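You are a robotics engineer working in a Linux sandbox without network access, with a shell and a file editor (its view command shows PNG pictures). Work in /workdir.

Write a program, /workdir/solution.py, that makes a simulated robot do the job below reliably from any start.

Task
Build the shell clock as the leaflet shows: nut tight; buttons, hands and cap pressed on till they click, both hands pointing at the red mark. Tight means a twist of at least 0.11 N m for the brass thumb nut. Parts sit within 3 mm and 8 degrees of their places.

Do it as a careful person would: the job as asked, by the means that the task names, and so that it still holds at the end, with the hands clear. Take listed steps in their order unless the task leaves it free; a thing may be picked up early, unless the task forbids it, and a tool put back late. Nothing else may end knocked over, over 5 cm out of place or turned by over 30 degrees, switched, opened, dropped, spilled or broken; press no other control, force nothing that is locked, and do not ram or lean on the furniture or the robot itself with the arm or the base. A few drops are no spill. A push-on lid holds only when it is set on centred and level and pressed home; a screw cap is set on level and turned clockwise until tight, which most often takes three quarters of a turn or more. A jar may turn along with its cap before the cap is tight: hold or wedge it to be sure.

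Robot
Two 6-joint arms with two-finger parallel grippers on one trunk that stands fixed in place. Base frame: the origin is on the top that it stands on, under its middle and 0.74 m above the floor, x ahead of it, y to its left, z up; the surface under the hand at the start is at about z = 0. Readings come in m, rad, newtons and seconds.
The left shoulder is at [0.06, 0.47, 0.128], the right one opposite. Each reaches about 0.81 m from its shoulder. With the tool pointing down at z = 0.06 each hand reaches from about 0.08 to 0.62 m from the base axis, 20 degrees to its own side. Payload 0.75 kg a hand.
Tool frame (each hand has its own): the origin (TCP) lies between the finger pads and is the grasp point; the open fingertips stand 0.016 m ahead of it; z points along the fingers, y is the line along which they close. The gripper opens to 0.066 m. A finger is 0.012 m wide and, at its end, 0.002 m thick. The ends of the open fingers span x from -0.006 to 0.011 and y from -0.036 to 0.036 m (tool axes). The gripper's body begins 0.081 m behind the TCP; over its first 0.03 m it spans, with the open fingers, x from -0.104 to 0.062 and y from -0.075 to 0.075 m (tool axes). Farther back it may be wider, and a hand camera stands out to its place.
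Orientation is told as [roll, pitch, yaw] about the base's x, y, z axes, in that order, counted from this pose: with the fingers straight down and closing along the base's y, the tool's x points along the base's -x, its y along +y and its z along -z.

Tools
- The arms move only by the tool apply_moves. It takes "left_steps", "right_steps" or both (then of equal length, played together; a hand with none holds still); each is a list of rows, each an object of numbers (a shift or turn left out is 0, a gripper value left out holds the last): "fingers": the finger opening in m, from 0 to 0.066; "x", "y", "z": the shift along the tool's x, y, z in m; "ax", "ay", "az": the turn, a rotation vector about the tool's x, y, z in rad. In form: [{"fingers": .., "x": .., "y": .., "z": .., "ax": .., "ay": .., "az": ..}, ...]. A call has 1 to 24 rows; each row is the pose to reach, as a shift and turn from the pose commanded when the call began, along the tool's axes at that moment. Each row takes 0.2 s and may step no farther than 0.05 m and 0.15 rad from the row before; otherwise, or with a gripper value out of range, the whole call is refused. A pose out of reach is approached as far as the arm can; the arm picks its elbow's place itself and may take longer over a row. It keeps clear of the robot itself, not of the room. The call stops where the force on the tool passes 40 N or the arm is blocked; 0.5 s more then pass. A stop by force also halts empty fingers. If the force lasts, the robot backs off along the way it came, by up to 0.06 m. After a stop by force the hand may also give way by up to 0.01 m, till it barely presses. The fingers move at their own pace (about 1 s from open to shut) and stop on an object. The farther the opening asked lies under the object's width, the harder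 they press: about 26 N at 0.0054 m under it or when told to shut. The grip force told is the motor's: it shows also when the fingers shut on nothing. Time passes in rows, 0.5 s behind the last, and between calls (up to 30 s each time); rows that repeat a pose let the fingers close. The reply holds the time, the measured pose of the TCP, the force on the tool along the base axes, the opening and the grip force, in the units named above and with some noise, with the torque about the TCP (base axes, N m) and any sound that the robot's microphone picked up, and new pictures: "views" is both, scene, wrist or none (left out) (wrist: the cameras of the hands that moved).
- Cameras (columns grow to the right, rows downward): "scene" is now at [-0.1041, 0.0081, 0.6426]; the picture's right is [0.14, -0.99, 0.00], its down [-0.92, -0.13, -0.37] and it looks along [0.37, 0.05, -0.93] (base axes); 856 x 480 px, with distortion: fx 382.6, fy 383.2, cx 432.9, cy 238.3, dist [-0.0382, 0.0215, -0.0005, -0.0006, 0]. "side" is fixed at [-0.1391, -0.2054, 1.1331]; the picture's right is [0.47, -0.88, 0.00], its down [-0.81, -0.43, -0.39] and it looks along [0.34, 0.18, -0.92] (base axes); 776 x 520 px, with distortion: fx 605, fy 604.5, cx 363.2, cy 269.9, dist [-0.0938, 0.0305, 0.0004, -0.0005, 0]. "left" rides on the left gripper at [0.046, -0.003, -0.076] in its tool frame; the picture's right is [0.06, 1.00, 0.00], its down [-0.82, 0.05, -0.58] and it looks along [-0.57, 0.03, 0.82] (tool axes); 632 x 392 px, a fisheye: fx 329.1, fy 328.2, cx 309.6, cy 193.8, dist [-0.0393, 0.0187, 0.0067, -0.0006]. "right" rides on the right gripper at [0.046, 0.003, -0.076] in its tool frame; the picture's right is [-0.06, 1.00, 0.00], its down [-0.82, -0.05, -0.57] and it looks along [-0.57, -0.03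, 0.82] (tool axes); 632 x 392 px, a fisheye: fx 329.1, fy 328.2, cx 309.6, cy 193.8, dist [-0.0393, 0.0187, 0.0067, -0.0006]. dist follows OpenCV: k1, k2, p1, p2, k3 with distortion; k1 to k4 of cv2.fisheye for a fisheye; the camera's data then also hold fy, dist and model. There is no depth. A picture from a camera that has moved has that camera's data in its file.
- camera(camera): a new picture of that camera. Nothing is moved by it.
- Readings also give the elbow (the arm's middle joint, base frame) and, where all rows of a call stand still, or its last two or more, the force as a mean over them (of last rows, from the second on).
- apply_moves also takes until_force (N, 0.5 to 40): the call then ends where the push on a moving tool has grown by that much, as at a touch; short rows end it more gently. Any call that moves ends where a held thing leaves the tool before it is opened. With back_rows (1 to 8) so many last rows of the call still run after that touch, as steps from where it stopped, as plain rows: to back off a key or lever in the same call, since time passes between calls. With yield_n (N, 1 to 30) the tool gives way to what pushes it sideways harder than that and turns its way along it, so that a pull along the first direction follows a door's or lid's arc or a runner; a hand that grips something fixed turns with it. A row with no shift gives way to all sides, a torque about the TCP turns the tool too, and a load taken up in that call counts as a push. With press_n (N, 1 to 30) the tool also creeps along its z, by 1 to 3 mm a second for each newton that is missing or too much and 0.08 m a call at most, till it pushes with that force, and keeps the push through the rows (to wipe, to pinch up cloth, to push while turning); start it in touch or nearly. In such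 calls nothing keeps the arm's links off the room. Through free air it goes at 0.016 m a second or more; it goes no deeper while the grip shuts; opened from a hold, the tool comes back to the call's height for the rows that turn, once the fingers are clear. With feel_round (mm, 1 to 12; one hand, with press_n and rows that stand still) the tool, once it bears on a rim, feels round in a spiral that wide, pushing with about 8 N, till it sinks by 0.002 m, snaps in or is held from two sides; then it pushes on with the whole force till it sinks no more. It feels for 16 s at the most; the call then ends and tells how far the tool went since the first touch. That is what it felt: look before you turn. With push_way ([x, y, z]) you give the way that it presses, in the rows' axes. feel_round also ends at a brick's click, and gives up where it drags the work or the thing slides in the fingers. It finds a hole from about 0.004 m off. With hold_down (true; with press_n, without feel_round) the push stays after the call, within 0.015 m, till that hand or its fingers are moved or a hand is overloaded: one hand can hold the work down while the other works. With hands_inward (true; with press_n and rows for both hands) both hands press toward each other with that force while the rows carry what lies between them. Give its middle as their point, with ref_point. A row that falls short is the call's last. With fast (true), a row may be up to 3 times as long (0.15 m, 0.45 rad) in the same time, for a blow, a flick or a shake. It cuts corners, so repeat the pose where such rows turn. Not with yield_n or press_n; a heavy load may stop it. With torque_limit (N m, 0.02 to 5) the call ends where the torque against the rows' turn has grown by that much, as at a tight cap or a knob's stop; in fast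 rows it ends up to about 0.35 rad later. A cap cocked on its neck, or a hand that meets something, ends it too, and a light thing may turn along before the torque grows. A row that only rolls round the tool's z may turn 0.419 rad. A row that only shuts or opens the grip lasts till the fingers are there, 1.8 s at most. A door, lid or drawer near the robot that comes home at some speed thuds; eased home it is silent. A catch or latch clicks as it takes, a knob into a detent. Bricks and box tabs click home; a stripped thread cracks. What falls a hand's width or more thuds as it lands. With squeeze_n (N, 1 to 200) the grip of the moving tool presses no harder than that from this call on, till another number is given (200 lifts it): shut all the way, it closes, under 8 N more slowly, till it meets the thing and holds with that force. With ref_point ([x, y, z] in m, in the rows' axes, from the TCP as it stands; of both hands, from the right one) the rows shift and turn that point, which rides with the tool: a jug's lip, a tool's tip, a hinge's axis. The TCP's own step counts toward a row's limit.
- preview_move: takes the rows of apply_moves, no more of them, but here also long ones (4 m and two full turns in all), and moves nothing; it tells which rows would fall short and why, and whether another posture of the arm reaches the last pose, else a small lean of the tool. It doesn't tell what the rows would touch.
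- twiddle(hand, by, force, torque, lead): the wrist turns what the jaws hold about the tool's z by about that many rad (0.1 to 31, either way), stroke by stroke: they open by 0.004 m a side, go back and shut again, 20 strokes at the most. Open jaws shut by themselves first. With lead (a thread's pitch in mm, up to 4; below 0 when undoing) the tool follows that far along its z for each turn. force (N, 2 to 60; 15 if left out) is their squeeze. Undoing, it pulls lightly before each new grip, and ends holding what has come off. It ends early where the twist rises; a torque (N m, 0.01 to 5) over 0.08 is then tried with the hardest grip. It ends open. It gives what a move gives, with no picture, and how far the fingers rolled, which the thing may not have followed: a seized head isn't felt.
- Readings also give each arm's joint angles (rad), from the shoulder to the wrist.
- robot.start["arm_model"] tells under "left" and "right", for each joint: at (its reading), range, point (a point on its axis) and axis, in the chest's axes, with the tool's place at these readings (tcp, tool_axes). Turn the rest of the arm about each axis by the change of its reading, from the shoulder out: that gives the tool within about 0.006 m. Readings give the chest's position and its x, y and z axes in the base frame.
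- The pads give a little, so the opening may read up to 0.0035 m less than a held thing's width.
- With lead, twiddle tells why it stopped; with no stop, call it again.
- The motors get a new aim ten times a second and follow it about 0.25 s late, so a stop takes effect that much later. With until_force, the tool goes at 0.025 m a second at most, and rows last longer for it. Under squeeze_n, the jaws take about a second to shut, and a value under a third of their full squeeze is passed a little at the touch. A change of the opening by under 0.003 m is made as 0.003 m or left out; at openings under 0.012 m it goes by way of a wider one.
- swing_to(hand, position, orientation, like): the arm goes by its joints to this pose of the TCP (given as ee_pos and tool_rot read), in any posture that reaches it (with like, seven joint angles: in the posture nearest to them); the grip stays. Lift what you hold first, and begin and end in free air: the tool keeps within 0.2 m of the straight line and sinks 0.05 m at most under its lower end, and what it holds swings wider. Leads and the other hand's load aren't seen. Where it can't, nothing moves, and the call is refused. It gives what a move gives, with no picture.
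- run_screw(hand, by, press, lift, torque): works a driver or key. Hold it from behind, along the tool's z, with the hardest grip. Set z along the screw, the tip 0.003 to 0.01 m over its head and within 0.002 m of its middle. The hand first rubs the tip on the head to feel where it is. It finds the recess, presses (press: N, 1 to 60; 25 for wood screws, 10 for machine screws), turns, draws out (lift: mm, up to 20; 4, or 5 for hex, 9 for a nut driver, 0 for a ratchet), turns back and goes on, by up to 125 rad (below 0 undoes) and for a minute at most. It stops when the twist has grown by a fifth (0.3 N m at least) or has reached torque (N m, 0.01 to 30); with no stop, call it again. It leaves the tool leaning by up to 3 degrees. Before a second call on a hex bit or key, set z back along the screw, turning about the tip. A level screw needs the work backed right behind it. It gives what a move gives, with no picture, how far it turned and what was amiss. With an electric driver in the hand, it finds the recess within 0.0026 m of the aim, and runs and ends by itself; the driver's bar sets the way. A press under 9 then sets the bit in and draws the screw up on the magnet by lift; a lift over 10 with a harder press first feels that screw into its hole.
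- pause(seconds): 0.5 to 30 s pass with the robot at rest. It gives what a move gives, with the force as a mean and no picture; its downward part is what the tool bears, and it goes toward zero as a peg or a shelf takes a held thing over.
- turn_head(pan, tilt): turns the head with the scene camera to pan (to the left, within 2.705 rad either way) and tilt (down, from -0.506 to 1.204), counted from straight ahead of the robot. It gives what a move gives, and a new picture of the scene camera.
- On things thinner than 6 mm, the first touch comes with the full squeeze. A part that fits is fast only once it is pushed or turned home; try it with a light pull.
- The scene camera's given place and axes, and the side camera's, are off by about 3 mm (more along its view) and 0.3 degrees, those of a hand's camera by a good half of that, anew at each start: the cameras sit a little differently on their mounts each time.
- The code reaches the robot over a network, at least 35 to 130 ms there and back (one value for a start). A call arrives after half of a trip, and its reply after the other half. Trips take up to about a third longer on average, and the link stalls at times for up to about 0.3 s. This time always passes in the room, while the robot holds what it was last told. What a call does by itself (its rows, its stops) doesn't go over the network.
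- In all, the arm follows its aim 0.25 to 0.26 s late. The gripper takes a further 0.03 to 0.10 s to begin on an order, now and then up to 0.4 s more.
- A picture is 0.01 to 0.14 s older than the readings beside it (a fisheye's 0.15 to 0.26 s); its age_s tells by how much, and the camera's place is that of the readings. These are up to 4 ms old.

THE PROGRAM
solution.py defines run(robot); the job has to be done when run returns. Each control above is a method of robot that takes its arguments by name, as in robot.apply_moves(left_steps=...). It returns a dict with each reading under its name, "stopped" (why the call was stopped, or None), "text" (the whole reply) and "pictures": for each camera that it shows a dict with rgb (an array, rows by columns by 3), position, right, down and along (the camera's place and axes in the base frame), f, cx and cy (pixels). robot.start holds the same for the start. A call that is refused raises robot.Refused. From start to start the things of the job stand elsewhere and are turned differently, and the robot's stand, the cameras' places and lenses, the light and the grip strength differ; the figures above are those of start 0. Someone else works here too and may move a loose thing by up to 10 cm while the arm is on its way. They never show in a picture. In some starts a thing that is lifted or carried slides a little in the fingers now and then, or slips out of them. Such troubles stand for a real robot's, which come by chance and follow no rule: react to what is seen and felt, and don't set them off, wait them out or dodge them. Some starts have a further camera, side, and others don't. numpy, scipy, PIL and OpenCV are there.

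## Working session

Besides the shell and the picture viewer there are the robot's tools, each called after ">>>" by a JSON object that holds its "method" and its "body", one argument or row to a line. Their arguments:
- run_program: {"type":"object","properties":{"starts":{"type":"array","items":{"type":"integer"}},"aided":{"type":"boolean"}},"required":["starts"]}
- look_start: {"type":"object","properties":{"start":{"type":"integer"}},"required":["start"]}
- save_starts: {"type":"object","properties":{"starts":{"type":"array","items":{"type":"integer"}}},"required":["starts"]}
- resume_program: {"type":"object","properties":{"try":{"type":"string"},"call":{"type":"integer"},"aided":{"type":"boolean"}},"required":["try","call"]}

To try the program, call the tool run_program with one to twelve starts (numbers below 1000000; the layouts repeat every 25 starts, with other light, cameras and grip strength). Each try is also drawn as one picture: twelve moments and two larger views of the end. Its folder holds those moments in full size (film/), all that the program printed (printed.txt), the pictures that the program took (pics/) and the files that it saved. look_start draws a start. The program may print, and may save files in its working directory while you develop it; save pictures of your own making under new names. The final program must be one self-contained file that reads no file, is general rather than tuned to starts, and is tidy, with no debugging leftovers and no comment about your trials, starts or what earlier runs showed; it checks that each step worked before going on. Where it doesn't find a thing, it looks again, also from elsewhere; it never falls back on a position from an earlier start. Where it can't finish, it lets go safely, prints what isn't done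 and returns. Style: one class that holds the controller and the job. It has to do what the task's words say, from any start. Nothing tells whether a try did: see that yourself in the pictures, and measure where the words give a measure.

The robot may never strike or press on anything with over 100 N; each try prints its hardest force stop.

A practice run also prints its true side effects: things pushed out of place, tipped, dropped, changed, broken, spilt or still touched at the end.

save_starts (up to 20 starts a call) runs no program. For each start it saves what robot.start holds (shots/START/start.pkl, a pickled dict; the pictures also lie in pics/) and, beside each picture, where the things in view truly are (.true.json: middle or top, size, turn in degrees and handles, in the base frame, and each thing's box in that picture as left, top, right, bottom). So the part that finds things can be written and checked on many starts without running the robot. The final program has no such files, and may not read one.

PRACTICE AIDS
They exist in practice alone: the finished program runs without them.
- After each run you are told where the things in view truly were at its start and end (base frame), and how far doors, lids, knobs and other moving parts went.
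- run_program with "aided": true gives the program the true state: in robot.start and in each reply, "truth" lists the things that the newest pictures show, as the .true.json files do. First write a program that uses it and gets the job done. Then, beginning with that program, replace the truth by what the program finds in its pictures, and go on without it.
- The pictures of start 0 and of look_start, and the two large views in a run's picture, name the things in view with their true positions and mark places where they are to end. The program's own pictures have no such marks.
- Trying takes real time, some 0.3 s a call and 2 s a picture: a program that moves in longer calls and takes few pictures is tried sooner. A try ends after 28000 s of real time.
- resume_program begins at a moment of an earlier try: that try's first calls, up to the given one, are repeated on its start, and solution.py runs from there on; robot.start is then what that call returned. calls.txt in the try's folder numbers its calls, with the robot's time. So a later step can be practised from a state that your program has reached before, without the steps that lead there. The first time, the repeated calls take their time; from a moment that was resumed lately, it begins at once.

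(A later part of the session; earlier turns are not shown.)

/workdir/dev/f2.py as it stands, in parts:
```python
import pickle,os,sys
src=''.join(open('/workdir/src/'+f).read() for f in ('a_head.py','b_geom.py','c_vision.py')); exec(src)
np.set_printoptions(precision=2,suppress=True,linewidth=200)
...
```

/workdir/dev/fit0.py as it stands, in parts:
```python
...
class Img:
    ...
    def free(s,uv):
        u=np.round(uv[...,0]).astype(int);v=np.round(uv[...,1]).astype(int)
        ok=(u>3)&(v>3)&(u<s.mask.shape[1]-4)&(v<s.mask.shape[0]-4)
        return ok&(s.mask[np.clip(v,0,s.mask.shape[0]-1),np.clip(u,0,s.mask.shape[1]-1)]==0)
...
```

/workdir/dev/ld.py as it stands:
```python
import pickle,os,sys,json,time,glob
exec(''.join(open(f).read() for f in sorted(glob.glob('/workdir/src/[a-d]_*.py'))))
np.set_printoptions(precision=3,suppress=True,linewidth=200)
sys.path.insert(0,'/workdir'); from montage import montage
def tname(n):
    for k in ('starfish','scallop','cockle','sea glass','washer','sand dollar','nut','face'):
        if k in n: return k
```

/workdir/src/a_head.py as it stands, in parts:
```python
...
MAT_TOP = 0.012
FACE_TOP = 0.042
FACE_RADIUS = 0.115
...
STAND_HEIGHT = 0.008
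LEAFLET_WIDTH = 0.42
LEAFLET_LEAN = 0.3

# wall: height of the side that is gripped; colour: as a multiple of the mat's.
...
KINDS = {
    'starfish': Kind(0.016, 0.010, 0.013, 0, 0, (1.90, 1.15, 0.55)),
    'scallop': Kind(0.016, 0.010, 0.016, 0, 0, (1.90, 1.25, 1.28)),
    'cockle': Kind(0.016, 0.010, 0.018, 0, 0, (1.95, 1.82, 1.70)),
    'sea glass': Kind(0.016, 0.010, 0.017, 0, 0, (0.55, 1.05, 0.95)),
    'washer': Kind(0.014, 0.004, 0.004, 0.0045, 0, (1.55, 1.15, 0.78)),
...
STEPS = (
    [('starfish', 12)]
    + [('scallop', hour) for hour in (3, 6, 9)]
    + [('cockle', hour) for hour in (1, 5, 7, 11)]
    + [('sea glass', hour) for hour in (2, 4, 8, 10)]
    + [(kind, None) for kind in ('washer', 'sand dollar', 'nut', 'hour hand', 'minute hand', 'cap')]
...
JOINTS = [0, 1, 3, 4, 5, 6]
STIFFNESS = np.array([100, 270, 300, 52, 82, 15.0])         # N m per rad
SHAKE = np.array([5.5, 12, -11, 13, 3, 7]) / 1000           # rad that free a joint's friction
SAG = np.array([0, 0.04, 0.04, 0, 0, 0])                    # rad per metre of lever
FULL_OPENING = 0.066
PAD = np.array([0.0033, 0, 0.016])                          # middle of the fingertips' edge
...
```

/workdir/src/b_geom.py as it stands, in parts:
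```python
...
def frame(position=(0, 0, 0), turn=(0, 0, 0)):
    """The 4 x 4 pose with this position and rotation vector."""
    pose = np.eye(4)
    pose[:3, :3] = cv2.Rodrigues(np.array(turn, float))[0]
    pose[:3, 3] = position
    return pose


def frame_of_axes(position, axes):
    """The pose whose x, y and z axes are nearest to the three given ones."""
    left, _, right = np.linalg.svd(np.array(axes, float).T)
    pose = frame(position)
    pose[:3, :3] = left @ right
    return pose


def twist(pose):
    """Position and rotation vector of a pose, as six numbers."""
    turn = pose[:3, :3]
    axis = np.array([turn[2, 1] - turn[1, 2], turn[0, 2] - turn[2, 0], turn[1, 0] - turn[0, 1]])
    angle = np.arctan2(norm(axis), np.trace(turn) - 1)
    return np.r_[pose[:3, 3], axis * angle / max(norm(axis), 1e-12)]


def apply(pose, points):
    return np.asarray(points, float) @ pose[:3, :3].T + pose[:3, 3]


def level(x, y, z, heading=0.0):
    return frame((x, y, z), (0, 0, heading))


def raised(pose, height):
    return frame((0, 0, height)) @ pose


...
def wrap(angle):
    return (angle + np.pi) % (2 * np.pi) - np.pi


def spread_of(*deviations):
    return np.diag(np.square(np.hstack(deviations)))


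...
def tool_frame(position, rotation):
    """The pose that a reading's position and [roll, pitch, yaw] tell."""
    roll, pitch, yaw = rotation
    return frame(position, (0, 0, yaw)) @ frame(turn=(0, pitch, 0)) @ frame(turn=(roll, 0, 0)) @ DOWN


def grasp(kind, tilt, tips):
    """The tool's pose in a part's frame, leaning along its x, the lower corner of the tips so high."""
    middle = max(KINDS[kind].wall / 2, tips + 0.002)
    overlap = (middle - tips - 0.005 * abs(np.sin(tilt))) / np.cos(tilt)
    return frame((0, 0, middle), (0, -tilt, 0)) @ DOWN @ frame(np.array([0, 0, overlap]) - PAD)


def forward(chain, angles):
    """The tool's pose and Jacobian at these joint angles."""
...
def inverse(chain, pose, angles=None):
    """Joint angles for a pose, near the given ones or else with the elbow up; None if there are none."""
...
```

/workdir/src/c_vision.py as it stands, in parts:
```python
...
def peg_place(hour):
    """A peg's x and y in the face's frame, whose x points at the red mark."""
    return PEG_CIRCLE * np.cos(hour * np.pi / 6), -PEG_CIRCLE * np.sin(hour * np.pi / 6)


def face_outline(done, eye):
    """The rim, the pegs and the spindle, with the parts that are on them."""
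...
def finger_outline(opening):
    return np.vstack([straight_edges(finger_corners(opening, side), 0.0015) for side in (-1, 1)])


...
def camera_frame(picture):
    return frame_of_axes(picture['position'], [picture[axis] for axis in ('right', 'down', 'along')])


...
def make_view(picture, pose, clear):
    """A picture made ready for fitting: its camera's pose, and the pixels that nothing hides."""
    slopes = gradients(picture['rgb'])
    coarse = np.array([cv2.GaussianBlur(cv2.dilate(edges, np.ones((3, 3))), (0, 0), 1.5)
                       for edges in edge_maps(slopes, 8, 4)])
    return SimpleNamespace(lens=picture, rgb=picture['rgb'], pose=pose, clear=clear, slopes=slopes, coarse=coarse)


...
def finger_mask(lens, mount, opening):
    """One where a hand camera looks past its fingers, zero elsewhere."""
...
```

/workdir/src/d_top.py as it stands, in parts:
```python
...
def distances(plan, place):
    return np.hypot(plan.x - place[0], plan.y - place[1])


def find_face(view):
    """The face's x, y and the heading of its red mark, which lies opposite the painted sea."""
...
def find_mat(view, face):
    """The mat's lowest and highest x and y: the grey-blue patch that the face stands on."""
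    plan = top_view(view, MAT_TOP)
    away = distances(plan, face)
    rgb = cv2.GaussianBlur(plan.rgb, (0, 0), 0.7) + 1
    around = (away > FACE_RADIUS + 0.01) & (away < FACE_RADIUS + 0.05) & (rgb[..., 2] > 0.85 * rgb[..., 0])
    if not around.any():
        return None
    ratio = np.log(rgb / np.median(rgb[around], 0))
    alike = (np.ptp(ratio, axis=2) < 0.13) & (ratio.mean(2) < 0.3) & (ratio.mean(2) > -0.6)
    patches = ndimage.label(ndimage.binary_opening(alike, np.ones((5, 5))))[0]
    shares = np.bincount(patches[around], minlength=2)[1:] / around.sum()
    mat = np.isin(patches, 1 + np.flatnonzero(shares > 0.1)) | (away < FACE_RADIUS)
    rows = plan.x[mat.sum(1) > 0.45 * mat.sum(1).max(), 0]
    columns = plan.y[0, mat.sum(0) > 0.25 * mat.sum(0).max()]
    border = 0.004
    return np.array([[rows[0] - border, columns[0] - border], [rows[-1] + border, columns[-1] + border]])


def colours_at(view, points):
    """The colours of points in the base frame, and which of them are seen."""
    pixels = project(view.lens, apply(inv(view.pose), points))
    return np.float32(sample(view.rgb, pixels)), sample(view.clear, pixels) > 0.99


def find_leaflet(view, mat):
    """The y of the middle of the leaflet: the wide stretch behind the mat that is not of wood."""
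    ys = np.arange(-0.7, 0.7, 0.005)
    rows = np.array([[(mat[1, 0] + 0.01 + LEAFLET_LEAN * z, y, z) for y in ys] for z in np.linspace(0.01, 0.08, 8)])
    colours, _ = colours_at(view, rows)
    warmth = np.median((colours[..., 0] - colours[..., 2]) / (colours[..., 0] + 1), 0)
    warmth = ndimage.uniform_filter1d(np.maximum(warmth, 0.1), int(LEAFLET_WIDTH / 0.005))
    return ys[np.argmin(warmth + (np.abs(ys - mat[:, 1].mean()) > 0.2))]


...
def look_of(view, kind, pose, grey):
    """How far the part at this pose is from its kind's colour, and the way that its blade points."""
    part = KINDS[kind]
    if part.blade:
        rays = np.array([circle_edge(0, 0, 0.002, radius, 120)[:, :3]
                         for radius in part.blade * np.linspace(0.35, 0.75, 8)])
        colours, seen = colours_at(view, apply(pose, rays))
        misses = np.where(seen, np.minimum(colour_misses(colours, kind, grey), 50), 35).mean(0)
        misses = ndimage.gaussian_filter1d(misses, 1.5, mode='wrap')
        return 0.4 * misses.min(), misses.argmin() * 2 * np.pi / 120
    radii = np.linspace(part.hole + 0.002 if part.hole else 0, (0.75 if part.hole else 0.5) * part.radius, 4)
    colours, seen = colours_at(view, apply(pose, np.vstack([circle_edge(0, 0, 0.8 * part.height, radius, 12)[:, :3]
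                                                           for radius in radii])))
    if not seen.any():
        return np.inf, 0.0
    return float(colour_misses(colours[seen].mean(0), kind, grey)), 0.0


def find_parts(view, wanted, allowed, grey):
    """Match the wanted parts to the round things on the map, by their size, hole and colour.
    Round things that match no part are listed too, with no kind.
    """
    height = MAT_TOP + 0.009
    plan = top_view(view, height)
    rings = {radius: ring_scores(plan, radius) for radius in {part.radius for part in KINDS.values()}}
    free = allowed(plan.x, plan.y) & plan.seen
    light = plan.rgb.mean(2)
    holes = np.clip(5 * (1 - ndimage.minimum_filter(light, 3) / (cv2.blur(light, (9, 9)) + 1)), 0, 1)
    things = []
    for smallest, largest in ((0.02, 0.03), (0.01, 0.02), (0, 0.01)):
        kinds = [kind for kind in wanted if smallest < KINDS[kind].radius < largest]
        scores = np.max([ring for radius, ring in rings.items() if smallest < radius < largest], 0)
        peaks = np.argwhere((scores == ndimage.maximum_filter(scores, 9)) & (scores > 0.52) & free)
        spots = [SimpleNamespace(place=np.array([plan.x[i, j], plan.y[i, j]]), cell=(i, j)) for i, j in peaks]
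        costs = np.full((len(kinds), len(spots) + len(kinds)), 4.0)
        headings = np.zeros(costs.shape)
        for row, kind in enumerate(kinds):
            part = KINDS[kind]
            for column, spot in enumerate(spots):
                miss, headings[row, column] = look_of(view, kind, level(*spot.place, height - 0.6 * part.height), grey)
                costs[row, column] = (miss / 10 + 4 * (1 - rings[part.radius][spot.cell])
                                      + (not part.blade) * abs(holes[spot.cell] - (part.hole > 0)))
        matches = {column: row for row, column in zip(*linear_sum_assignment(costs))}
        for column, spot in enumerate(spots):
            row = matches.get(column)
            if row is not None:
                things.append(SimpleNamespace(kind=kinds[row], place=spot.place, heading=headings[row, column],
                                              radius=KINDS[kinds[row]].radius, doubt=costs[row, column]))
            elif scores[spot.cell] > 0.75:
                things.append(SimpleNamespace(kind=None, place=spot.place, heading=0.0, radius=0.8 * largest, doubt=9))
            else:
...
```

View /workdir/view/a.png

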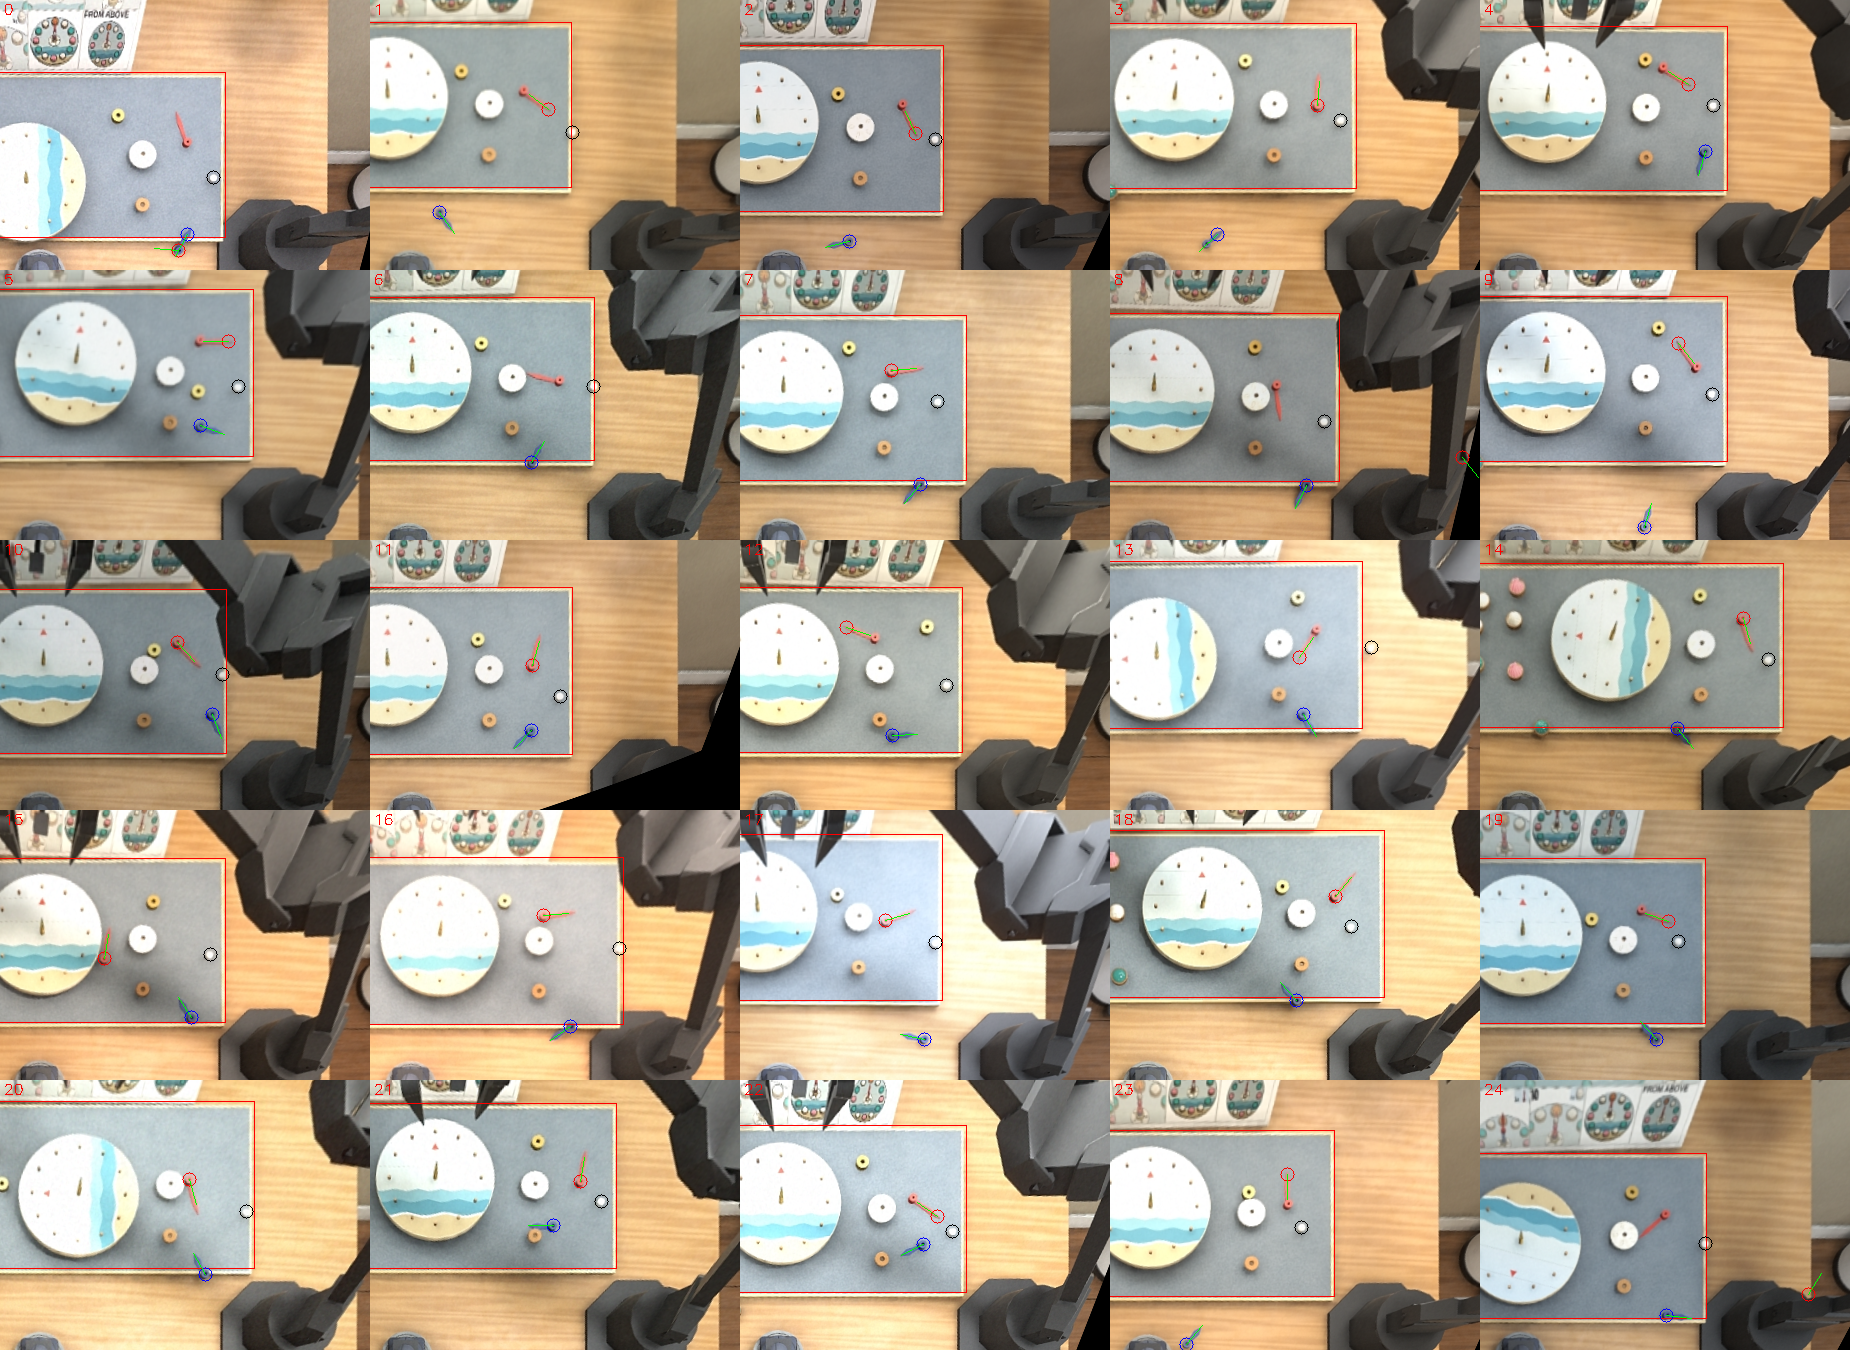

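```bash
cd /workdir/src; python - <<'E'
s=open('d_top.py').read()
s=s.replace("border = 0.004","border = 0.006")
s=s.replace("return 0.4 * misses.min()","return 0.7 * misses.min()")
a=s.index("        matches = {column")
s=s[:a]+'''        for row, column in zip(*linear_sum_assignment(costs)):
            if column < len(spots):
                radius = KINDS[kinds[row]].radius
                things.append(SimpleNamespace(kind=kinds[row], place=spots[column].place, radius=radius,
                                              heading=headings[row, column], doubt=costs[row, column]))
                free &= distances(plan, spots[column].place) > radius + 0.004
        others += [(spot, 0.8 * largest) for spot in spots if scores[spot.cell] > 0.75]
    return things + [SimpleNamespace(kind=None, place=spot.place, radius=radius, heading=0.0, doubt=np.inf)
                     for spot, radius in others if free[spot.cell]]

'''
s=s.replace("    things = []\n    for smallest","    things, others = [], []\n    for smallest")
s=s.replace("mat[1, 0] + 0.01 + LEAFLET_LEAN * z","mat[1, 0] + LEAFLET_GAP + LEAFLET_LEAN * z")
s=s.replace('''    warmth = np.median((colours[..., 0] - colours[..., 2]) / (colours[..., 0] + 1), 0)
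    warmth = ndimage.uniform_filter1d(np.maximum(warmth, 0.1), int(LEAFLET_WIDTH / 0.005))
    return ys[np.argmin(warmth + (np.abs(ys - mat[:, 1].mean()) > 0.2))]''','''    paleness = ndimage.uniform_filter1d(colours.min(2).mean(0), int(LEAFLET_WIDTH / 0.005))
    return ys[np.argmax(paleness * (np.abs(ys - mat[:, 1].mean()) < 0.2))]''').replace("the wide stretch behind the mat that is not of wood","the palest stretch behind the mat")
open('d_top.py','w').write(s)
s=open('a_head.py').read()
s=s.replace("LEAFLET_LEAN = 0.3\n","LEAFLET_GAP = 0.012\nLEAFLET_LEAN = 0.48\n")
open('a_head.py','w').write(s)
E
cd ../dev; python s1.py | cut -c1-150
```

```text
0 0 0.033 [0.334 0.732] 1.9 | hou 2.4 min 1.9 cap 0.2 unk []  0.5
1 0 -0.071 [0.334 0.734] 1.8 | hou 3.2 min 2.0 cap 0.9 unk []  0.4
2 0 -0.005 [0.336 0.74 ] 1.8 | hou 2.6 min 1.5 cap 0.7 unk []  0.3
3 0 -0.012 [0.334 0.736] 2.2 | hou 2.8 min 2.2 cap 0.4 unk []  0.3
4 1 -0.012 [0.332 0.73 ] 1.3 | hou 2.3 min 2.0 cap 0.3 unk []  0.3
5 1 -0.026 [0.338 0.742] 1.6 | hou 3.1 min 2.8 cap 0.5 unk []  0.3
6 0 0.002 [0.33 0.73] 1.9 | hou 2.8 min 2.2 cap 1.2 unk []  0.3
7 0 -0.012 [0.334 0.736] 1.7 | hou 2.7 min 2.3 cap 0.5 unk []  0.3
8 0 -0.031 [0.34  0.746] 1.6 | hou 2.1 min 1.6 cap 0.8 unk [] [('cockle', '-', [0.512, 0.263])] 0.3
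9 0 -0.044 [0.334 0.734] 1.6 | hou 3.4 min 2.4 cap 0.5 unk []  0.3
10 0 -0.146 [0.332 0.734] 1.8 | hou 2.4 min 2.4 cap 1.6 unk []  0.4
11 0 -0.006 [0.338 0.738] 2.0 | hou 2.3 min 2.4 cap 0.7 unk []  0.4
12 0 -0.095 [0.334 0.736] 1.8 | hou 2.3 min 2.1 cap 0.5 unk []  0.4
13 1 0.014 [0.338 0.738] 2.5 | hou 3.4 min 2.2 cap 1.6 unk []  0.4
14 0 0.002 [0.332 0.736] 2.1 | hou 2.4 min 2.7 cap 0.9 unk []  0.4
15 0 -0.038 [0.332 0.734] 1.1 | hou 2.4 min 2.2 cap 0.6 unk []  0.4
16 1 -0.008 [0.338 0.736] 2.8 | hou 2.3 min 2.1 cap 1.2 unk []  0.4
17 -2 -0.01 [0.336 0.736] 1.8 | hou 3.0 min 2.7 cap 1.5 unk []  0.4
18 0 -0.028 [0.338 0.74 ] 1.2 | hou 3.0 min 2.5 cap 0.5 unk [] [('scallop', '-', [0.522, 0.251])] 0.3
19 0 -0.013 [0.334 0.734] 1.7 | hou 2.1 min 2.2 cap 0.7 unk []  0.4
20 -5 -0.045 [0.338 0.744] 2.3 | hou 3.0 min 1.8 cap 1.2 unk []  0.4
21 0 0.04 [0.334 0.732] 1.4 | hou 3.0 min 2.3 cap 0.2 unk []  0.4
22 3 -0.01 [0.338 0.742] 2.2 | hou 2.5 min 1.8 cap 0.4 unk []  0.4
23 0 -0.028 [0.336 0.74 ] 1.6 | hou 3.0 min 2.0 cap 0.3 unk []  0.4
24 0 -0.107 [0.334 0.736] 1.6 | hou 2.4 min 1.6 cap 1.3 unk []  0.4
25 0 0.033 [0.336 0.738] 1.7 | hou 2.1 min 2.1 cap 0.3 unk []  0.4
26 0 -0.069 [0.338 0.742] 1.3 | hou 3.0 min 2.0 cap 1.1 unk []  0.4
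27 0 -0.008 [0.338 0.742] 1.6 | hou 3.0 min 1.8 cap 0.4 unk []  0.4
28 0 -0.199 [0.33 0.73] 2.2 | hou 3.0 min 3.8 cap 2.1 unk []  0.4
33 0 -0.027 [0.33 0.73] 2.1 | hou 2.1 min 1.9 cap 0.7 unk [] [('cockle', '-', [0.512, 0.263])] 0.4
38 -1 0.008 [0.332 0.734] 1.9 | hou 2.7 min 2.4 cap 1.2 unk []  0.4
39 -1 0.057 [0.332 0.732] 1.6 | hou 3.0 min 2.1 cap 0.5 unk []  0.4
58 0 -0.029 [0.334 0.734] 1.9 | hou 2.3 min 2.1 cap 0.4 unk [] [('cockle', '-', [0.512, 0.264])] 0.4
108 1 -0.026 [0.338 0.738] 1.9 | hou 2.5 min 2.0 cap 0.5 unk [] [('cockle', '-', [0.512, 0.263])] 0.4
1003 0 -0.011 [0.332 0.734] 2.1 | hou 2.8 min 2.7 cap 0.8 unk []  0.3
1008 0 -0.025 [0.336 0.74 ] 2.2 | hou 3.0 min 1.6 cap 0.2 unk [] [('cockle', '-', [0.512, 0.264])] 0.4
```

View /workdir/view/a.png

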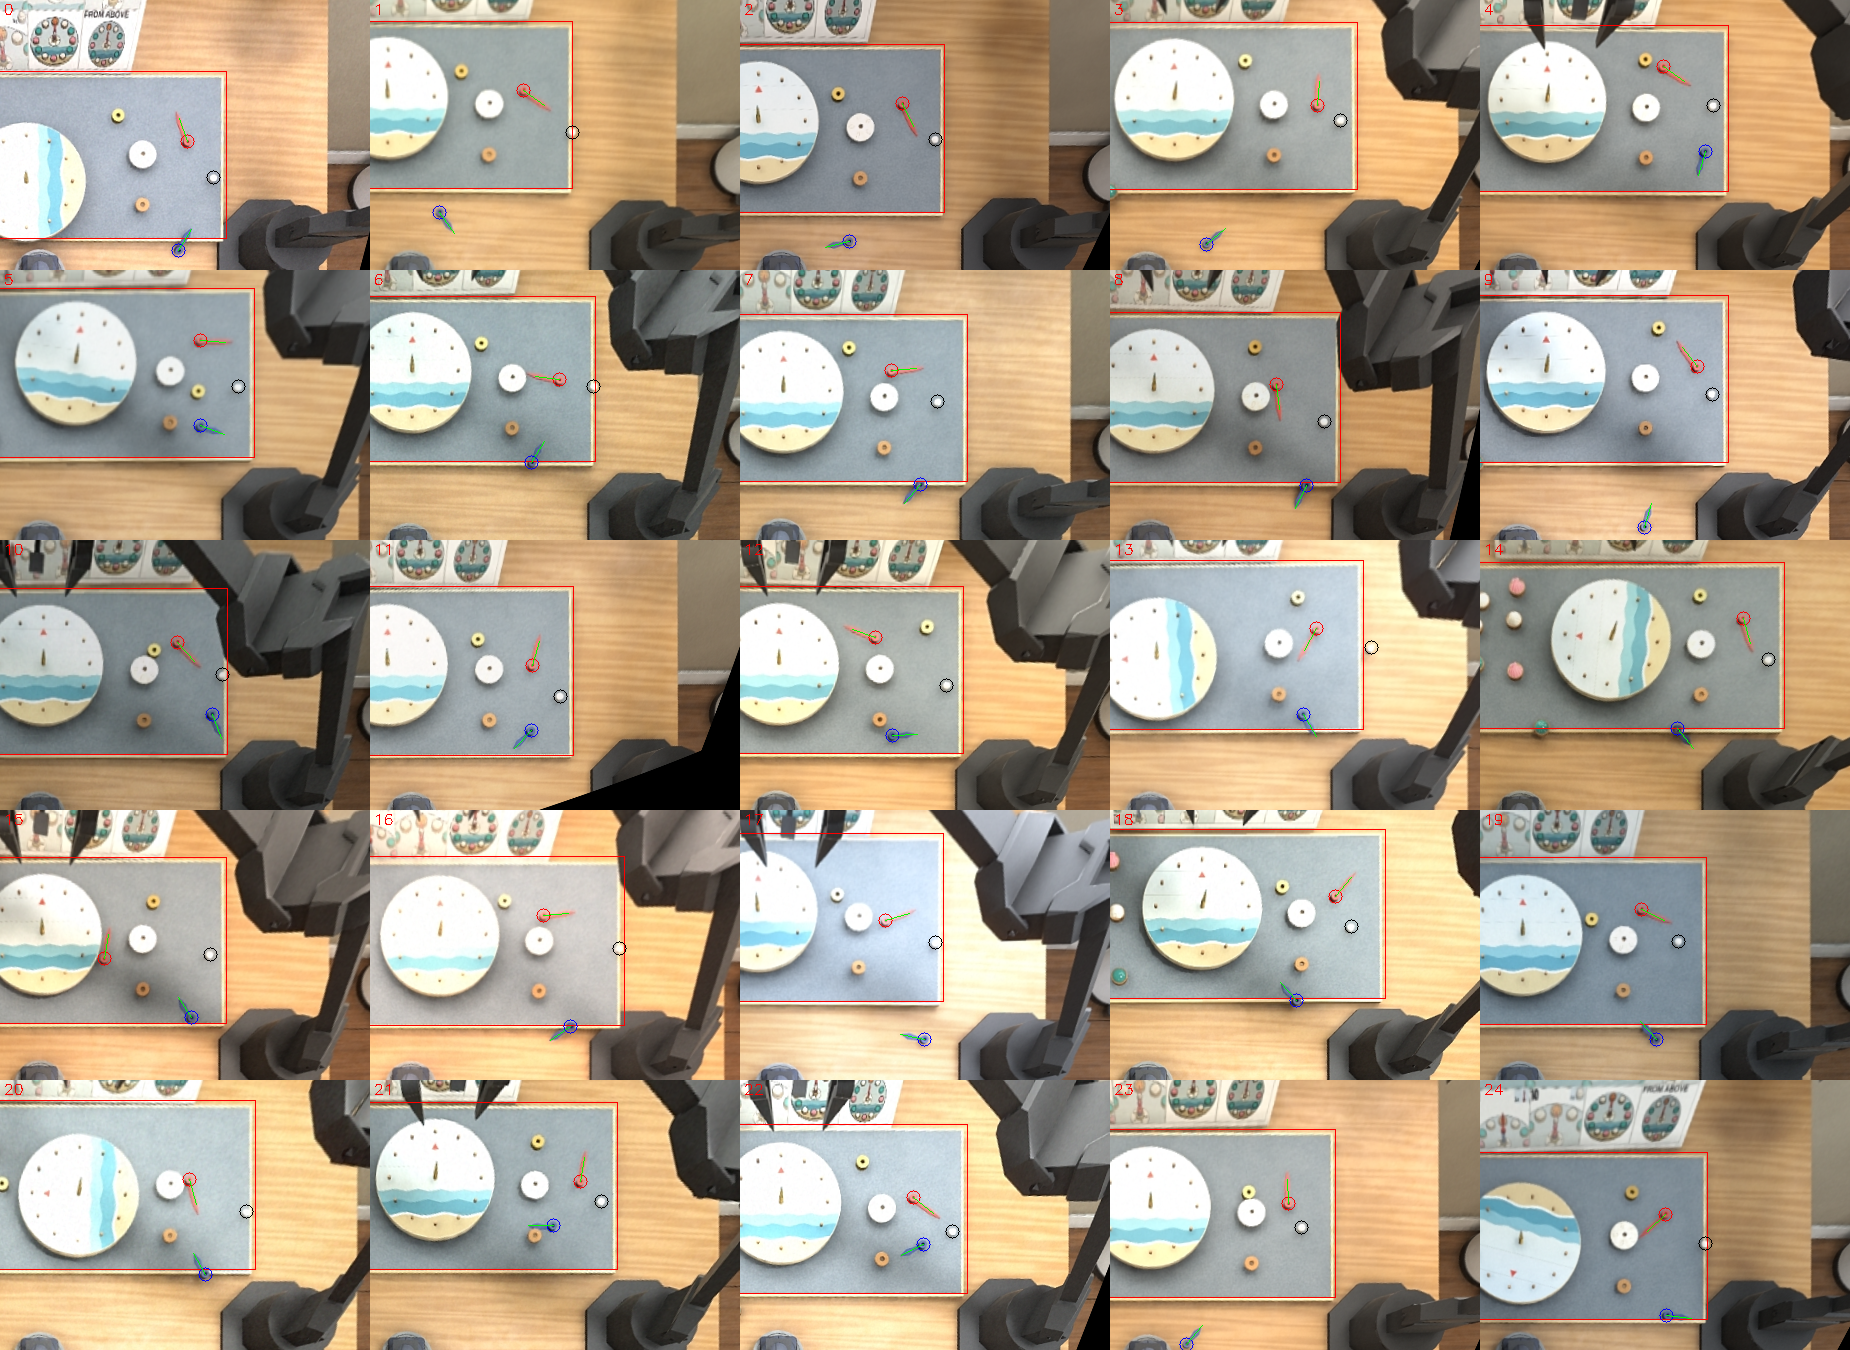

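```bash
cd /workdir/src; cat >> a_head.py <<'E'
PARK = (0.30, 0.47, 0.22)
CRUISE = 0.135                                              # height of the TCP between places
MAST = (-0.01, 0, 0.05, 0.6)                                # upright cylinders: x, y, radius, top
EASY_TILTS = np.radians([0, 5, 10, 15, 20])
HARD_TILTS = np.radians([25, 30, 35])

E
cat > e_ctrl.py <<'E'

# ---------------------------------------------------------------- room for the gripper

def gripper_points(opening):
    """Points on the outside of the fingers, the gripper's body and its camera, in the tool's frame."""
    sections = ((16, -1.3, 8.7, 2.5), (11, -2, 10, 4), (6, -3, 11, 5.6), (0, -4, 12, 7.5), (-8, -6, 14, 10),
                (-20, -8, 17, 14), (-36, -11, 21, 19), (-37, -15, 25, 45))
    fingers = [(x, side * (500 * opening + y), z) for z, back, front, thickness in sections
               for x in (back, front) for y in (0, thickness) for side in (-1, 1)]
    body = [(x, y, -81) for x in (-104, -60, -20, 20, 62) for y in (-75, -37, 0, 37, 75)]
    return np.array(fingers + body + [(62, 0, -68)]) / 1000


def cylinders_of(thing, foot):
    """Upright cylinders (x, y, radius, top) that cover a loose thing."""
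    part = KINDS.get(thing.kind, KINDS['cockle'])
    stand = STAND_HEIGHT if thing.kind in ('washer', 'sand dollar') else 0
    way = np.array([np.cos(thing.heading), np.sin(thing.heading)])
    return ([(*thing.place, thing.radius, foot + stand + part.height)]
            + [(*(thing.place + way * along), 0.005, foot + 0.005) for along in np.arange(0.01, part.blade, 0.008)])


def beyond(box, points):
    """How far points lie outside a box of lowest and highest x and y; negative inside it."""
    return np.maximum(box[0] - points[..., :2], points[..., :2] - box[1]).max(-1)


class Lost(Exception):
    pass


class ClockBuilder:
    """Drives the robot through the leaflet's steps."""

    def __init__(self, robot):
        self.robot = robot
        self.readings = dict(robot.start)
        self.arms = [self.describe_arm('left', 0), self.describe_arm('right', 6)]
        # The filter's state: six joint offsets for each arm, then the face's x, y and heading.
        self.state = np.zeros(15)
        self.spread = spread_of([0.02] * 12, [1.0] * 3)
        self.mat = None
        self.leaflet = None
        self.things = []
        self.done = []
        self.sounds = ''

    def describe_arm(self, name, first_offset):
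        model, chest = self.readings['arm_model'][name], np.array(self.readings['chest position'])
        points, axes = np.array(model['point'])[JOINTS] + chest, np.array(model['axis'])[JOINTS]
        tool = frame_of_axes(model['tcp'] + chest, model['tool_axes'])
        return SimpleNamespace(
            name=name, points=points, axes=axes / norm(axes, axis=1, keepdims=True), tool=tool,
            angles=np.array(model['at'])[JOINTS], limits=np.array(model['range'])[JOINTS].T,
            shoulder=points[1], hand_length=norm(tool[:3, 3] - points[4]),
            length=norm(points[2] - points[1]) + norm(points[4] - points[2]),
            offsets=slice(first_offset, first_offset + 6), aim=None, lag=np.zeros(6), seen_from=None,
            mount=inv(self.read_pose(name)) @ camera_frame(self.readings['pictures'][name]),
            calibrated=False, held=None, grey=None, parked=False)

    # ------------------------------------------------------------ readings

    def call(self, control, **arguments):
        reply = getattr(self.robot, control)(**arguments)
        self.readings.update(reply)
        self.sounds += ''.join(line for line in reply['text'].splitlines() if line.startswith('heard'))
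        return reply

    def read_pose(self, name):
        return tool_frame(self.readings[name + '_ee_pos'], self.readings[name + '_tool_rot'])

    def read_angles(self, arm):
        rough = np.array(self.readings[arm.name + '_joint angles'])[JOINTS]
        exact = inverse(arm, self.read_pose(arm.name), rough)
        return rough if exact is None else exact

    def true_angles(self, arm):
        return self.read_angles(arm) + self.state[arm.offsets]

    def tool(self, arm):
        """Where the tool truly is, as far as the filter knows."""
        return forward(arm, self.true_angles(arm))[0]

    def opening(self, arm):
        return self.readings[arm.name + '_opening']

    def face(self):
        return level(*self.state[12:14], FACE_TOP, self.state[14])

    # ------------------------------------------------------------ motion

    def aim_for(self, arm, angles, force=0.0):
        """The joint command that brings the arm to these true angles, pushing down with a force."""
        lift = forward(arm, angles)[1][2]
        return angles - self.state[arm.offsets] + arm.lag + lift * (SAG - force / STIFFNESS)

    def move(self, arm, aims, fingers=None, **options):
        """Run through joint commands, a row or more for each; False if the robot stopped on the way."""
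        arm.parked = False
        path = [(arm.aim, forward(arm, arm.aim)[0])]
        for aim in aims:
            start, count = path[-1], 1
            while True:
                leg = [(step, forward(arm, step)[0]) for step in np.linspace(start[0], aim, count + 1)]
                steps = np.array([twist(inv(a[1]) @ b[1]) for a, b in zip(leg, leg[1:])])
                excess = max(norm(steps[:, :3], axis=1).max() / 0.045, norm(steps[:, 3:], axis=1).max() / 0.14)
                if excess <= 1:
                    break
                count = max(count + 1, int(count * excess))
            path += leg[1:]
        for first in range(0, len(path) - 1, 20):
            rows = [dict(zip(('x', 'y', 'z', 'ax', 'ay', 'az'), map(float, twist(inv(path[first][1]) @ pose))))
                    for _, pose in path[first + 1:first + 21]]
            if fingers is not None:
                rows[0]['fingers'] = float(np.clip(fingers, 0, FULL_OPENING))
            reply = self.call('apply_moves', **{arm.name + '_steps': rows}, **options)
            if reply['stopped']:
                arm.aim = self.read_angles(arm)
                return False
            arm.aim = path[first + len(rows)][0]
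        return True

    def anchor(self, arm):
        """Command the pose that the arm has, so that the command is known again."""
        readings = self.readings
        pose = dict(position=list(readings[arm.name + '_ee_pos']), orientation=list(readings[arm.name + '_tool_rot']))
        arm.aim = self.read_angles(arm)
        self.call('swing_to', hand=arm.name, like=list(readings[arm.name + '_joint angles']), **pose)

    def solve(self, arm, pose, slack=0.003):
        """The true joint angles for a pose, or None if it is out of reach."""
        angles = inverse(arm, pose)
        if angles is None:
            return None
        read = angles - self.state[arm.offsets]
        stretch = arm.length * np.cos(max(read[2] - 0.03, 0) / 2)
        within = np.all(read > arm.limits[0] + 0.06) and np.all(read < arm.limits[1] - 0.06)
        return angles if within and stretch < arm.length - slack else None

    def overhead(self, arm, angles):
        """A posture at cruising height over this one, drawn in as far as reach and the leaflet demand."""
        pose = forward(arm, angles)[0]
        pose = raised(pose, max(0, CRUISE - pose[2, 3]))
        inward = np.r_[arm.shoulder[:2] - pose[:2, 3], 0]
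        for distance in np.arange(0, 0.2, 0.01):
            drawn = frame(inward / norm(inward) * distance) @ pose
            if self.stretch(arm, drawn) < arm.length - 0.006 and self.leaflet_gap(drawn, self.opening(arm)) > 0.01:
                found = inverse(arm, drawn, angles)
                if found is not None:
                    return found
        return angles

    def travel(self, arm, pose, fingers=None):
        """Go up, across at cruising height and down to a pose."""
        start, goal = self.true_angles(arm), self.solve(arm, pose)
        if goal is None:
            return False
        way = [goal]
        if norm(twist(inv(self.tool(arm)) @ pose) * (1, 1, 1, 0.1, 0.1, 0.1)) > 0.03:
            first, last = self.overhead(arm, start), self.overhead(arm, goal)
            count = 2 + int(np.abs(last - first)[:3].max() / 0.35)
            way = [self.overhead(arm, angles) for angles in np.linspace(first, last, count)] + way
        return self.move(arm, [self.aim_for(arm, angles) for angles in way + [goal]], fingers)

    def park(self, arm):
        if not arm.parked:
            self.travel(arm, frame(np.array(PARK) * (1, np.sign(arm.shoulder[1]), 1)) @ DOWN)
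            arm.parked = True

    def line(self, arm, pose, heights, force=0.0):
        """Joint commands for a pose raised by each of the heights."""
        angles, aims = self.true_angles(arm), []
        for height in heights:
            found = inverse(arm, raised(pose, height), angles)
            angles = angles if found is None else found
            aims.append(self.aim_for(arm, angles, force))
        return aims

    def rise(self, arm, height, fingers=None):
        return self.move(arm, self.line(arm, self.tool(arm), height * np.array([0.25, 0.5, 1])), fingers)

    def align(self, arm, pose, run_up, tolerance, fingers=None):
        """Come straight down to a pose in free air, again and again till the miss is small.

        A fading shake at the top frees the joints from their friction, so that each descent
        ends like the last one and the miss can be learnt. Returns the miss of the fingertips.
        """
        goal = inverse(arm, pose, self.true_angles(arm))
        miss = np.full(3, np.inf)
        for attempt in range(6 if goal is not None else 0):
            descent = self.line(arm, pose, run_up * np.array([1, 0.6, 0.4, 0.2, 0.1, 0, 0]))
            shake = [descent[0] + SHAKE * size * (-1) ** i for i, size in enumerate(np.linspace(2, 0.7, 6))]
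            if not self.move(arm, descent[:1] + shake + descent, fingers):
                return np.full(3, np.inf)
            miss = apply(self.tool(arm), PAD) - apply(pose, PAD)
            if norm(miss[:2]) < tolerance * (1 + attempt / 4) and abs(miss[2]) < 0.002:
                break
            arm.lag = np.clip(arm.lag + (0.6 if attempt else 0.9) * (goal - self.true_angles(arm)), -0.04, 0.04)
        return miss

    def grip(self, arm, opening, **options):
        return self.move(arm, [arm.aim], opening, **options)

    # ------------------------------------------------------------ seeing

    def view_of(self, arm):
        """A new picture of a hand's camera."""
        picture = self.call('camera', camera=arm.name)['pictures'][arm.name]
        if not arm.calibrated:
            self.calibrate_mount(arm, picture)
        return make_view(picture, self.tool(arm) @ arm.mount, finger_mask(picture, arm.mount, self.opening(arm)))

    def calibrate_mount(self, arm, picture):
        """Find from the fingers' outline where the camera sits on the hand."""
        view = make_view(picture, None, np.ones(picture['rgb'].shape[:2], np.float32))
        outline = finger_outline(self.opening(arm))
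        found = fit(view, lambda eye: outline, inv(arm.mount), spread_of([0.002] * 3, [0.0005] * 3))
        if found.score > 0.75:
            arm.mount, arm.calibrated = inv(found.pose), True

    def grey_in(self, view):
        """The mat's colour in a view, or None if too little of it shows."""
        x, y = np.meshgrid(*[np.arange(low + 0.02, high - 0.02, 0.01) for low, high in self.mat.T])
        bare = np.hypot(x - self.state[12], y - self.state[13]) > FACE_RADIUS + 0.03
        colours, seen = colours_at(view, np.c_[x[bare], y[bare], np.full(bare.sum(), MAT_TOP)])
        return np.median(colours[seen], 0) if seen.sum() > 30 else None

    def reset_face(self, face):
        self.state[12:] = face
        self.spread[12:, :] = self.spread[:, 12:] = 0
        self.spread[12:, 12:] = spread_of(0.005, 0.005, 0.05)

    def disturb_face(self, shift):
        self.spread[12:, 12:] += spread_of(shift, shift, 8 * shift)

    def survey(self):
        """Look at the whole table from the head, with both arms out of the way."""
        for arm in self.arms:
            self.park(arm)
        picture = self.call('camera', camera='scene')['pictures']['scene']
        view = make_view(picture, camera_frame(picture), np.ones(picture['rgb'].shape[:2], np.float32))
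        face = find_face(view)
        if face is not None and (norm(face[:2] - self.state[12:14]) > 0.018
                                 or abs(wrap(face[2] - self.state[14])) > 0.2):
            self.reset_face(face)
        if self.mat is None and face is not None:
            self.mat = find_mat(view, face)
            self.leaflet = find_leaflet(view, self.mat)
        if self.mat is None:
            return False
        self.things = self.parts_in(view, self.grey_in(view))
        return True

    def parts_in(self, view, grey):
        eye, foot = view.pose[:3, 3], self.mat[1, 0] + LEAFLET_GAP

        def allowed(x, y):
            crossing = eye[1] + (y - eye[1]) * (foot - eye[0]) / np.maximum(x - eye[0], 0.01)
            free = (x < foot - 0.005) | (np.abs(crossing - self.leaflet) > LEAFLET_WIDTH / 2)
            free &= np.hypot(x - self.state[12], y - self.state[13]) > FACE_RADIUS + 0.002
            for arm in self.arms:
                free &= np.hypot(x - arm.shoulder[0], y - arm.shoulder[1]) > 0.1
            return free & (np.hypot(x, y) > 0.05) & (x > -0.03)

        return find_parts(view, [kind for kind, hour in STEPS if (kind, hour) not in self.done], allowed, grey)

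    def expect(self, arm, target):
        """A target's pose in a hand camera's frame, and how a step in it follows from the filter's state."""
        read = self.read_angles(arm)

        def seen(state):
            return inv(forward(arm, read + state[arm.offsets])[0] @ arm.mount) @ target(state)

        if arm.seen_from is not None:
            drift = 0.0003 + 0.004 * min(norm((read - arm.seen_from) * (1, 1, 1, 1, 1, 0.3)), 1)
            self.spread[arm.offsets, arm.offsets] += drift ** 2 * np.eye(6)
        arm.seen_from = read
        expected = seen(self.state)
        slopes = np.array([twist(inv(expected) @ seen(self.state + 1e-5 * unit)) / 1e-5 for unit in np.eye(15)]).T
        return expected, slopes

    def sight_face(self, arm, view):
        """Fit the face in a hand's picture and update the filter with it."""
        expected, slopes = self.expect(arm, lambda state: level(*state[12:14], FACE_TOP, state[14]))
        noise = spread_of([0.0002] * 3, [0.001] * 3)
        for shift in (0.0005, 0.008):
            self.disturb_face(shift)
            spread = slopes @ self.spread @ slopes.T + noise
            found = fit(view, lambda eye: face_outline(self.done, eye), expected, spread)
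            if found.score > 0.6:
                gain = self.spread @ slopes.T @ inv(spread)
                self.state += gain @ found.step
                self.spread -= gain @ (spread - found.spread) @ gain.T
                self.spread = (self.spread + self.spread.T) / 2
                view.pose = self.tool(arm) @ arm.mount
                return True
        return False

    # ------------------------------------------------------------ planning

    def support(self, place):
        """The height of what a thing at this place rests on."""
        if norm(place[:2] - self.state[12:14]) < FACE_RADIUS:
            return FACE_TOP
        return MAT_TOP if beyond(self.mat, place) < 0 else 0.0

    def obstacles(self, but=None):
        """Everything that stands on the table, as upright cylinders."""
        face = self.face()
        cylinders = [MAST, (*face[:2, 3], FACE_RADIUS, FACE_TOP)]
        for arm in self.arms:
            cylinders += [(*arm.shoulder[:2], 0.1, 0.02), (*arm.shoulder[:2], 0.06, 0.2)]
        for kind, hour in self.done:
            if hour:
                cylinders.append((*apply(face, (*peg_place(hour), 0))[:2], 0.016, FACE_TOP + KINDS[kind].height))
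        for thing in self.things:
            if thing is not but:
                cylinders += cylinders_of(thing, self.support(thing.place))
        return np.array(cylinders)

    def stretch(self, arm, pose):
        return norm(apply(pose, (0, 0, -arm.hand_length)) - arm.shoulder)

    def leaflet_gap(self, pose, opening):
        if self.leaflet is None:
            return np.inf
        x, y, z = apply(pose, gripper_points(opening)).T
        ahead = (self.mat[1, 0] + LEAFLET_GAP + LEAFLET_LEAN * z - x) / np.hypot(1, LEAFLET_LEAN)
        return np.max([ahead, np.abs(y - self.leaflet) - LEAFLET_WIDTH / 2, z - 0.29], 0).min()

    def clearance(self, pose, opening, cylinders, floor):
        """How far the gripper stays sideways from whatever rises above the floor that it works on."""
        points = apply(pose, gripper_points(opening))
        cylinders = cylinders[cylinders[:, 3] > floor + 0.003]
        gaps = norm(points[:, None, :2] - cylinders[:, :2], axis=2) - cylinders[:, 2]
        gaps = np.maximum(gaps, 3 * (points[:, None, 2] - cylinders[:, 3]))
        low = points[points[:, 2] < MAT_TOP + 0.002]
        mat = beyond(self.mat, low).min() if floor < MAT_TOP - 0.005 and len(low) else np.inf
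        return min(gaps.min(), mat, self.leaflet_gap(pose, opening) - 0.005)

    def stances(self, arm, pose, hold, opening, cylinders, turns, rise):
        """For each turn about a part's axis that gives a usable tool pose: its cost and that pose."""
        found = {}
        for turn in turns:
            tool = pose @ frame(turn=(0, 0, np.radians(turn))) @ hold
            stretch = self.stretch(arm, raised(tool, rise))
            if stretch > arm.length - 0.014:
                continue
            gap = self.clearance(tool, opening, cylinders, pose[2, 3])
            angles = self.solve(arm, tool) if gap > -0.003 else None
            if angles is not None and abs(angles[5]) < 2.9:
                cost = (300 * max(0, 0.008 - gap) + 0.1 * abs(angles[5]) + abs(angles[3])
                        + 20 * max(0, stretch - arm.length + 0.03))
                found[turn] = SimpleNamespace(cost=cost, tool=tool, turn=turn)
        return found
E
cat > ../dev/build.py <<'E'
import glob
s=''.join(open(f).read() for f in sorted(glob.glob('/workdir/src/[a-z]_*.py')))
open('/workdir/dev/clock.py','w').write(s)
E
cd ../dev; python build.py; cat > t3.py <<'E'
import pickle,time
from clock import *
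np.set_printoptions(precision=3,suppress=True,linewidth=200)
st=pickle.load(open('../shots/2/start.pkl','rb'))
c=ClockBuilder(SimpleNamespace(start=st))
for a in c.arms:
    print(a.length,a.hand_length,a.shoulder,c.read_angles(a),inverse(a,c.read_pose(a.name)),st[a.name+'_joint angles'])
    for hd in (-2,-1,0,1,2.5):
      for tl in (0,.35):
        P=level(.3,0,.05,hd)@grasp('cockle',tl,.001); t=time.time(); q=inverse(a,P); print(hd,tl,q,c.stretch(a,P), None if q is None else a.length*np.cos(q[2]/2),round(time.time()-t,4))
print(level(.3,0,.05,0)@grasp('cockle',0,.001),level(.3,0,.05,0)@grasp('cockle',.35,.001))
E
python t3.py
```

```text
0.6058727935337443 0.1997270887986905 [0.06  0.47  0.128] [ 0.335 -0.38   1.742  0.001  1.797  0.334] [ 0.335 -0.38   1.742  0.001  1.797  0.334] [0.337, -0.38, 0.0, 1.742, 0.0, 1.796, 0.335]
-2 0 [ 1.104  0.681  1.08  -0.001  1.38  -0.897] 0.5475173547168096 0.5195875581845892 0.0007
-2 0.35 [ 0.986  0.535  1.373  0.338  1.068 -1.154] 0.5038916635321572 0.4686231096803299 0.0007
-1 0 [1.098 0.686 1.071 0.    1.385 0.097] 0.5487069208999984 0.5210445948544657 0.0007
-1 0.35 [ 1.114  0.441  1.532 -0.053  0.822  0.142] 0.4756369065561286 0.4367250676794889 0.0007
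0 0 [1.093 0.679 1.085 0.001 1.378 1.092] 0.5469894470339988 0.5188418311107953 0.0006
0 0.35 [ 1.224  0.577  1.3   -0.358  1.166  1.349] 0.515916484765517 0.4823160828050483 0.0007
1 0 [1.093 0.665 1.11  0.001 1.367 2.092] 0.5439300596542802 0.5150029272988431 0.0006
1 0.35 [ 1.206  0.863  0.778 -0.282  1.707  2.196] 0.580521153204085 0.5605572775880876 0.0006
2.5 0 [ 1.102  0.66   1.119 -0.     1.362 -2.682] 0.5426689293067407 0.5134886425717233 0.0007
2.5 0.35 None 0.6050525000370325 None 0.0
0.6059898752298485 0.19974210873023243 [ 0.06  -0.47   0.128] [ 0.001 -0.064  1.733 -0.     1.494 -0.007] [ 0.001 -0.064  1.733 -0.     1.494 -0.007] [0.0, -0.065, 0.0, 1.735, -0.002, 1.492, -0.007]
-2 0 [ 1.099  0.659  1.12   0.     1.362 -3.185] 0.542518331532141 0.5134635920604123 0.0019
-2 0.35 None 0.6114191092198067 None 0.0
-1 0 [1.094 0.665 1.108 0.001 1.367 2.093] 0.5441056575906565 0.5153107356518989 0.0022
-1 0.35 [ 1.206  0.864  0.777 -0.282  1.708  2.196] 0.5807094544176282 0.5608709863835811 0.0027
0 0 [1.093 0.679 1.085 0.001 1.379 1.092] 0.547165078139049 0.5190424966781941 0.002
0 0.35 [ 1.224  0.577  1.299 -0.358  1.166  1.349] 0.5161004705757946 0.4825209702976276 0.0021
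1 0 [1.098 0.686 1.071 0.    1.385 0.098] 0.5488830142695335 0.5212301499804232 0.002
1 0.35 [ 1.114  0.441  1.531 -0.053  0.823  0.143] 0.47580860714012446 0.4369175982932884 0.0019
2.5 0 [ 1.105  0.675  1.09  -0.001  1.376  4.888] 0.5462551195048858 0.5181219146582998 0.002
2.5 0.35 [0.966 0.654 1.165 0.36  1.326 4.66 ] 0.5361698532289559 0.506139207907727 0.0017
[[-1.     0.     0.     0.303]
 [ 0.     1.     0.     0.   ]
 [ 0.     0.    -1.     0.067]
 [ 0.     0.     0.     1.   ]] [[-0.939  0.     0.343  0.298]
 [ 0.     1.     0.     0.   ]
 [-0.343  0.    -0.939  0.069]
 [ 0.     0.     0.     1.   ]]
```

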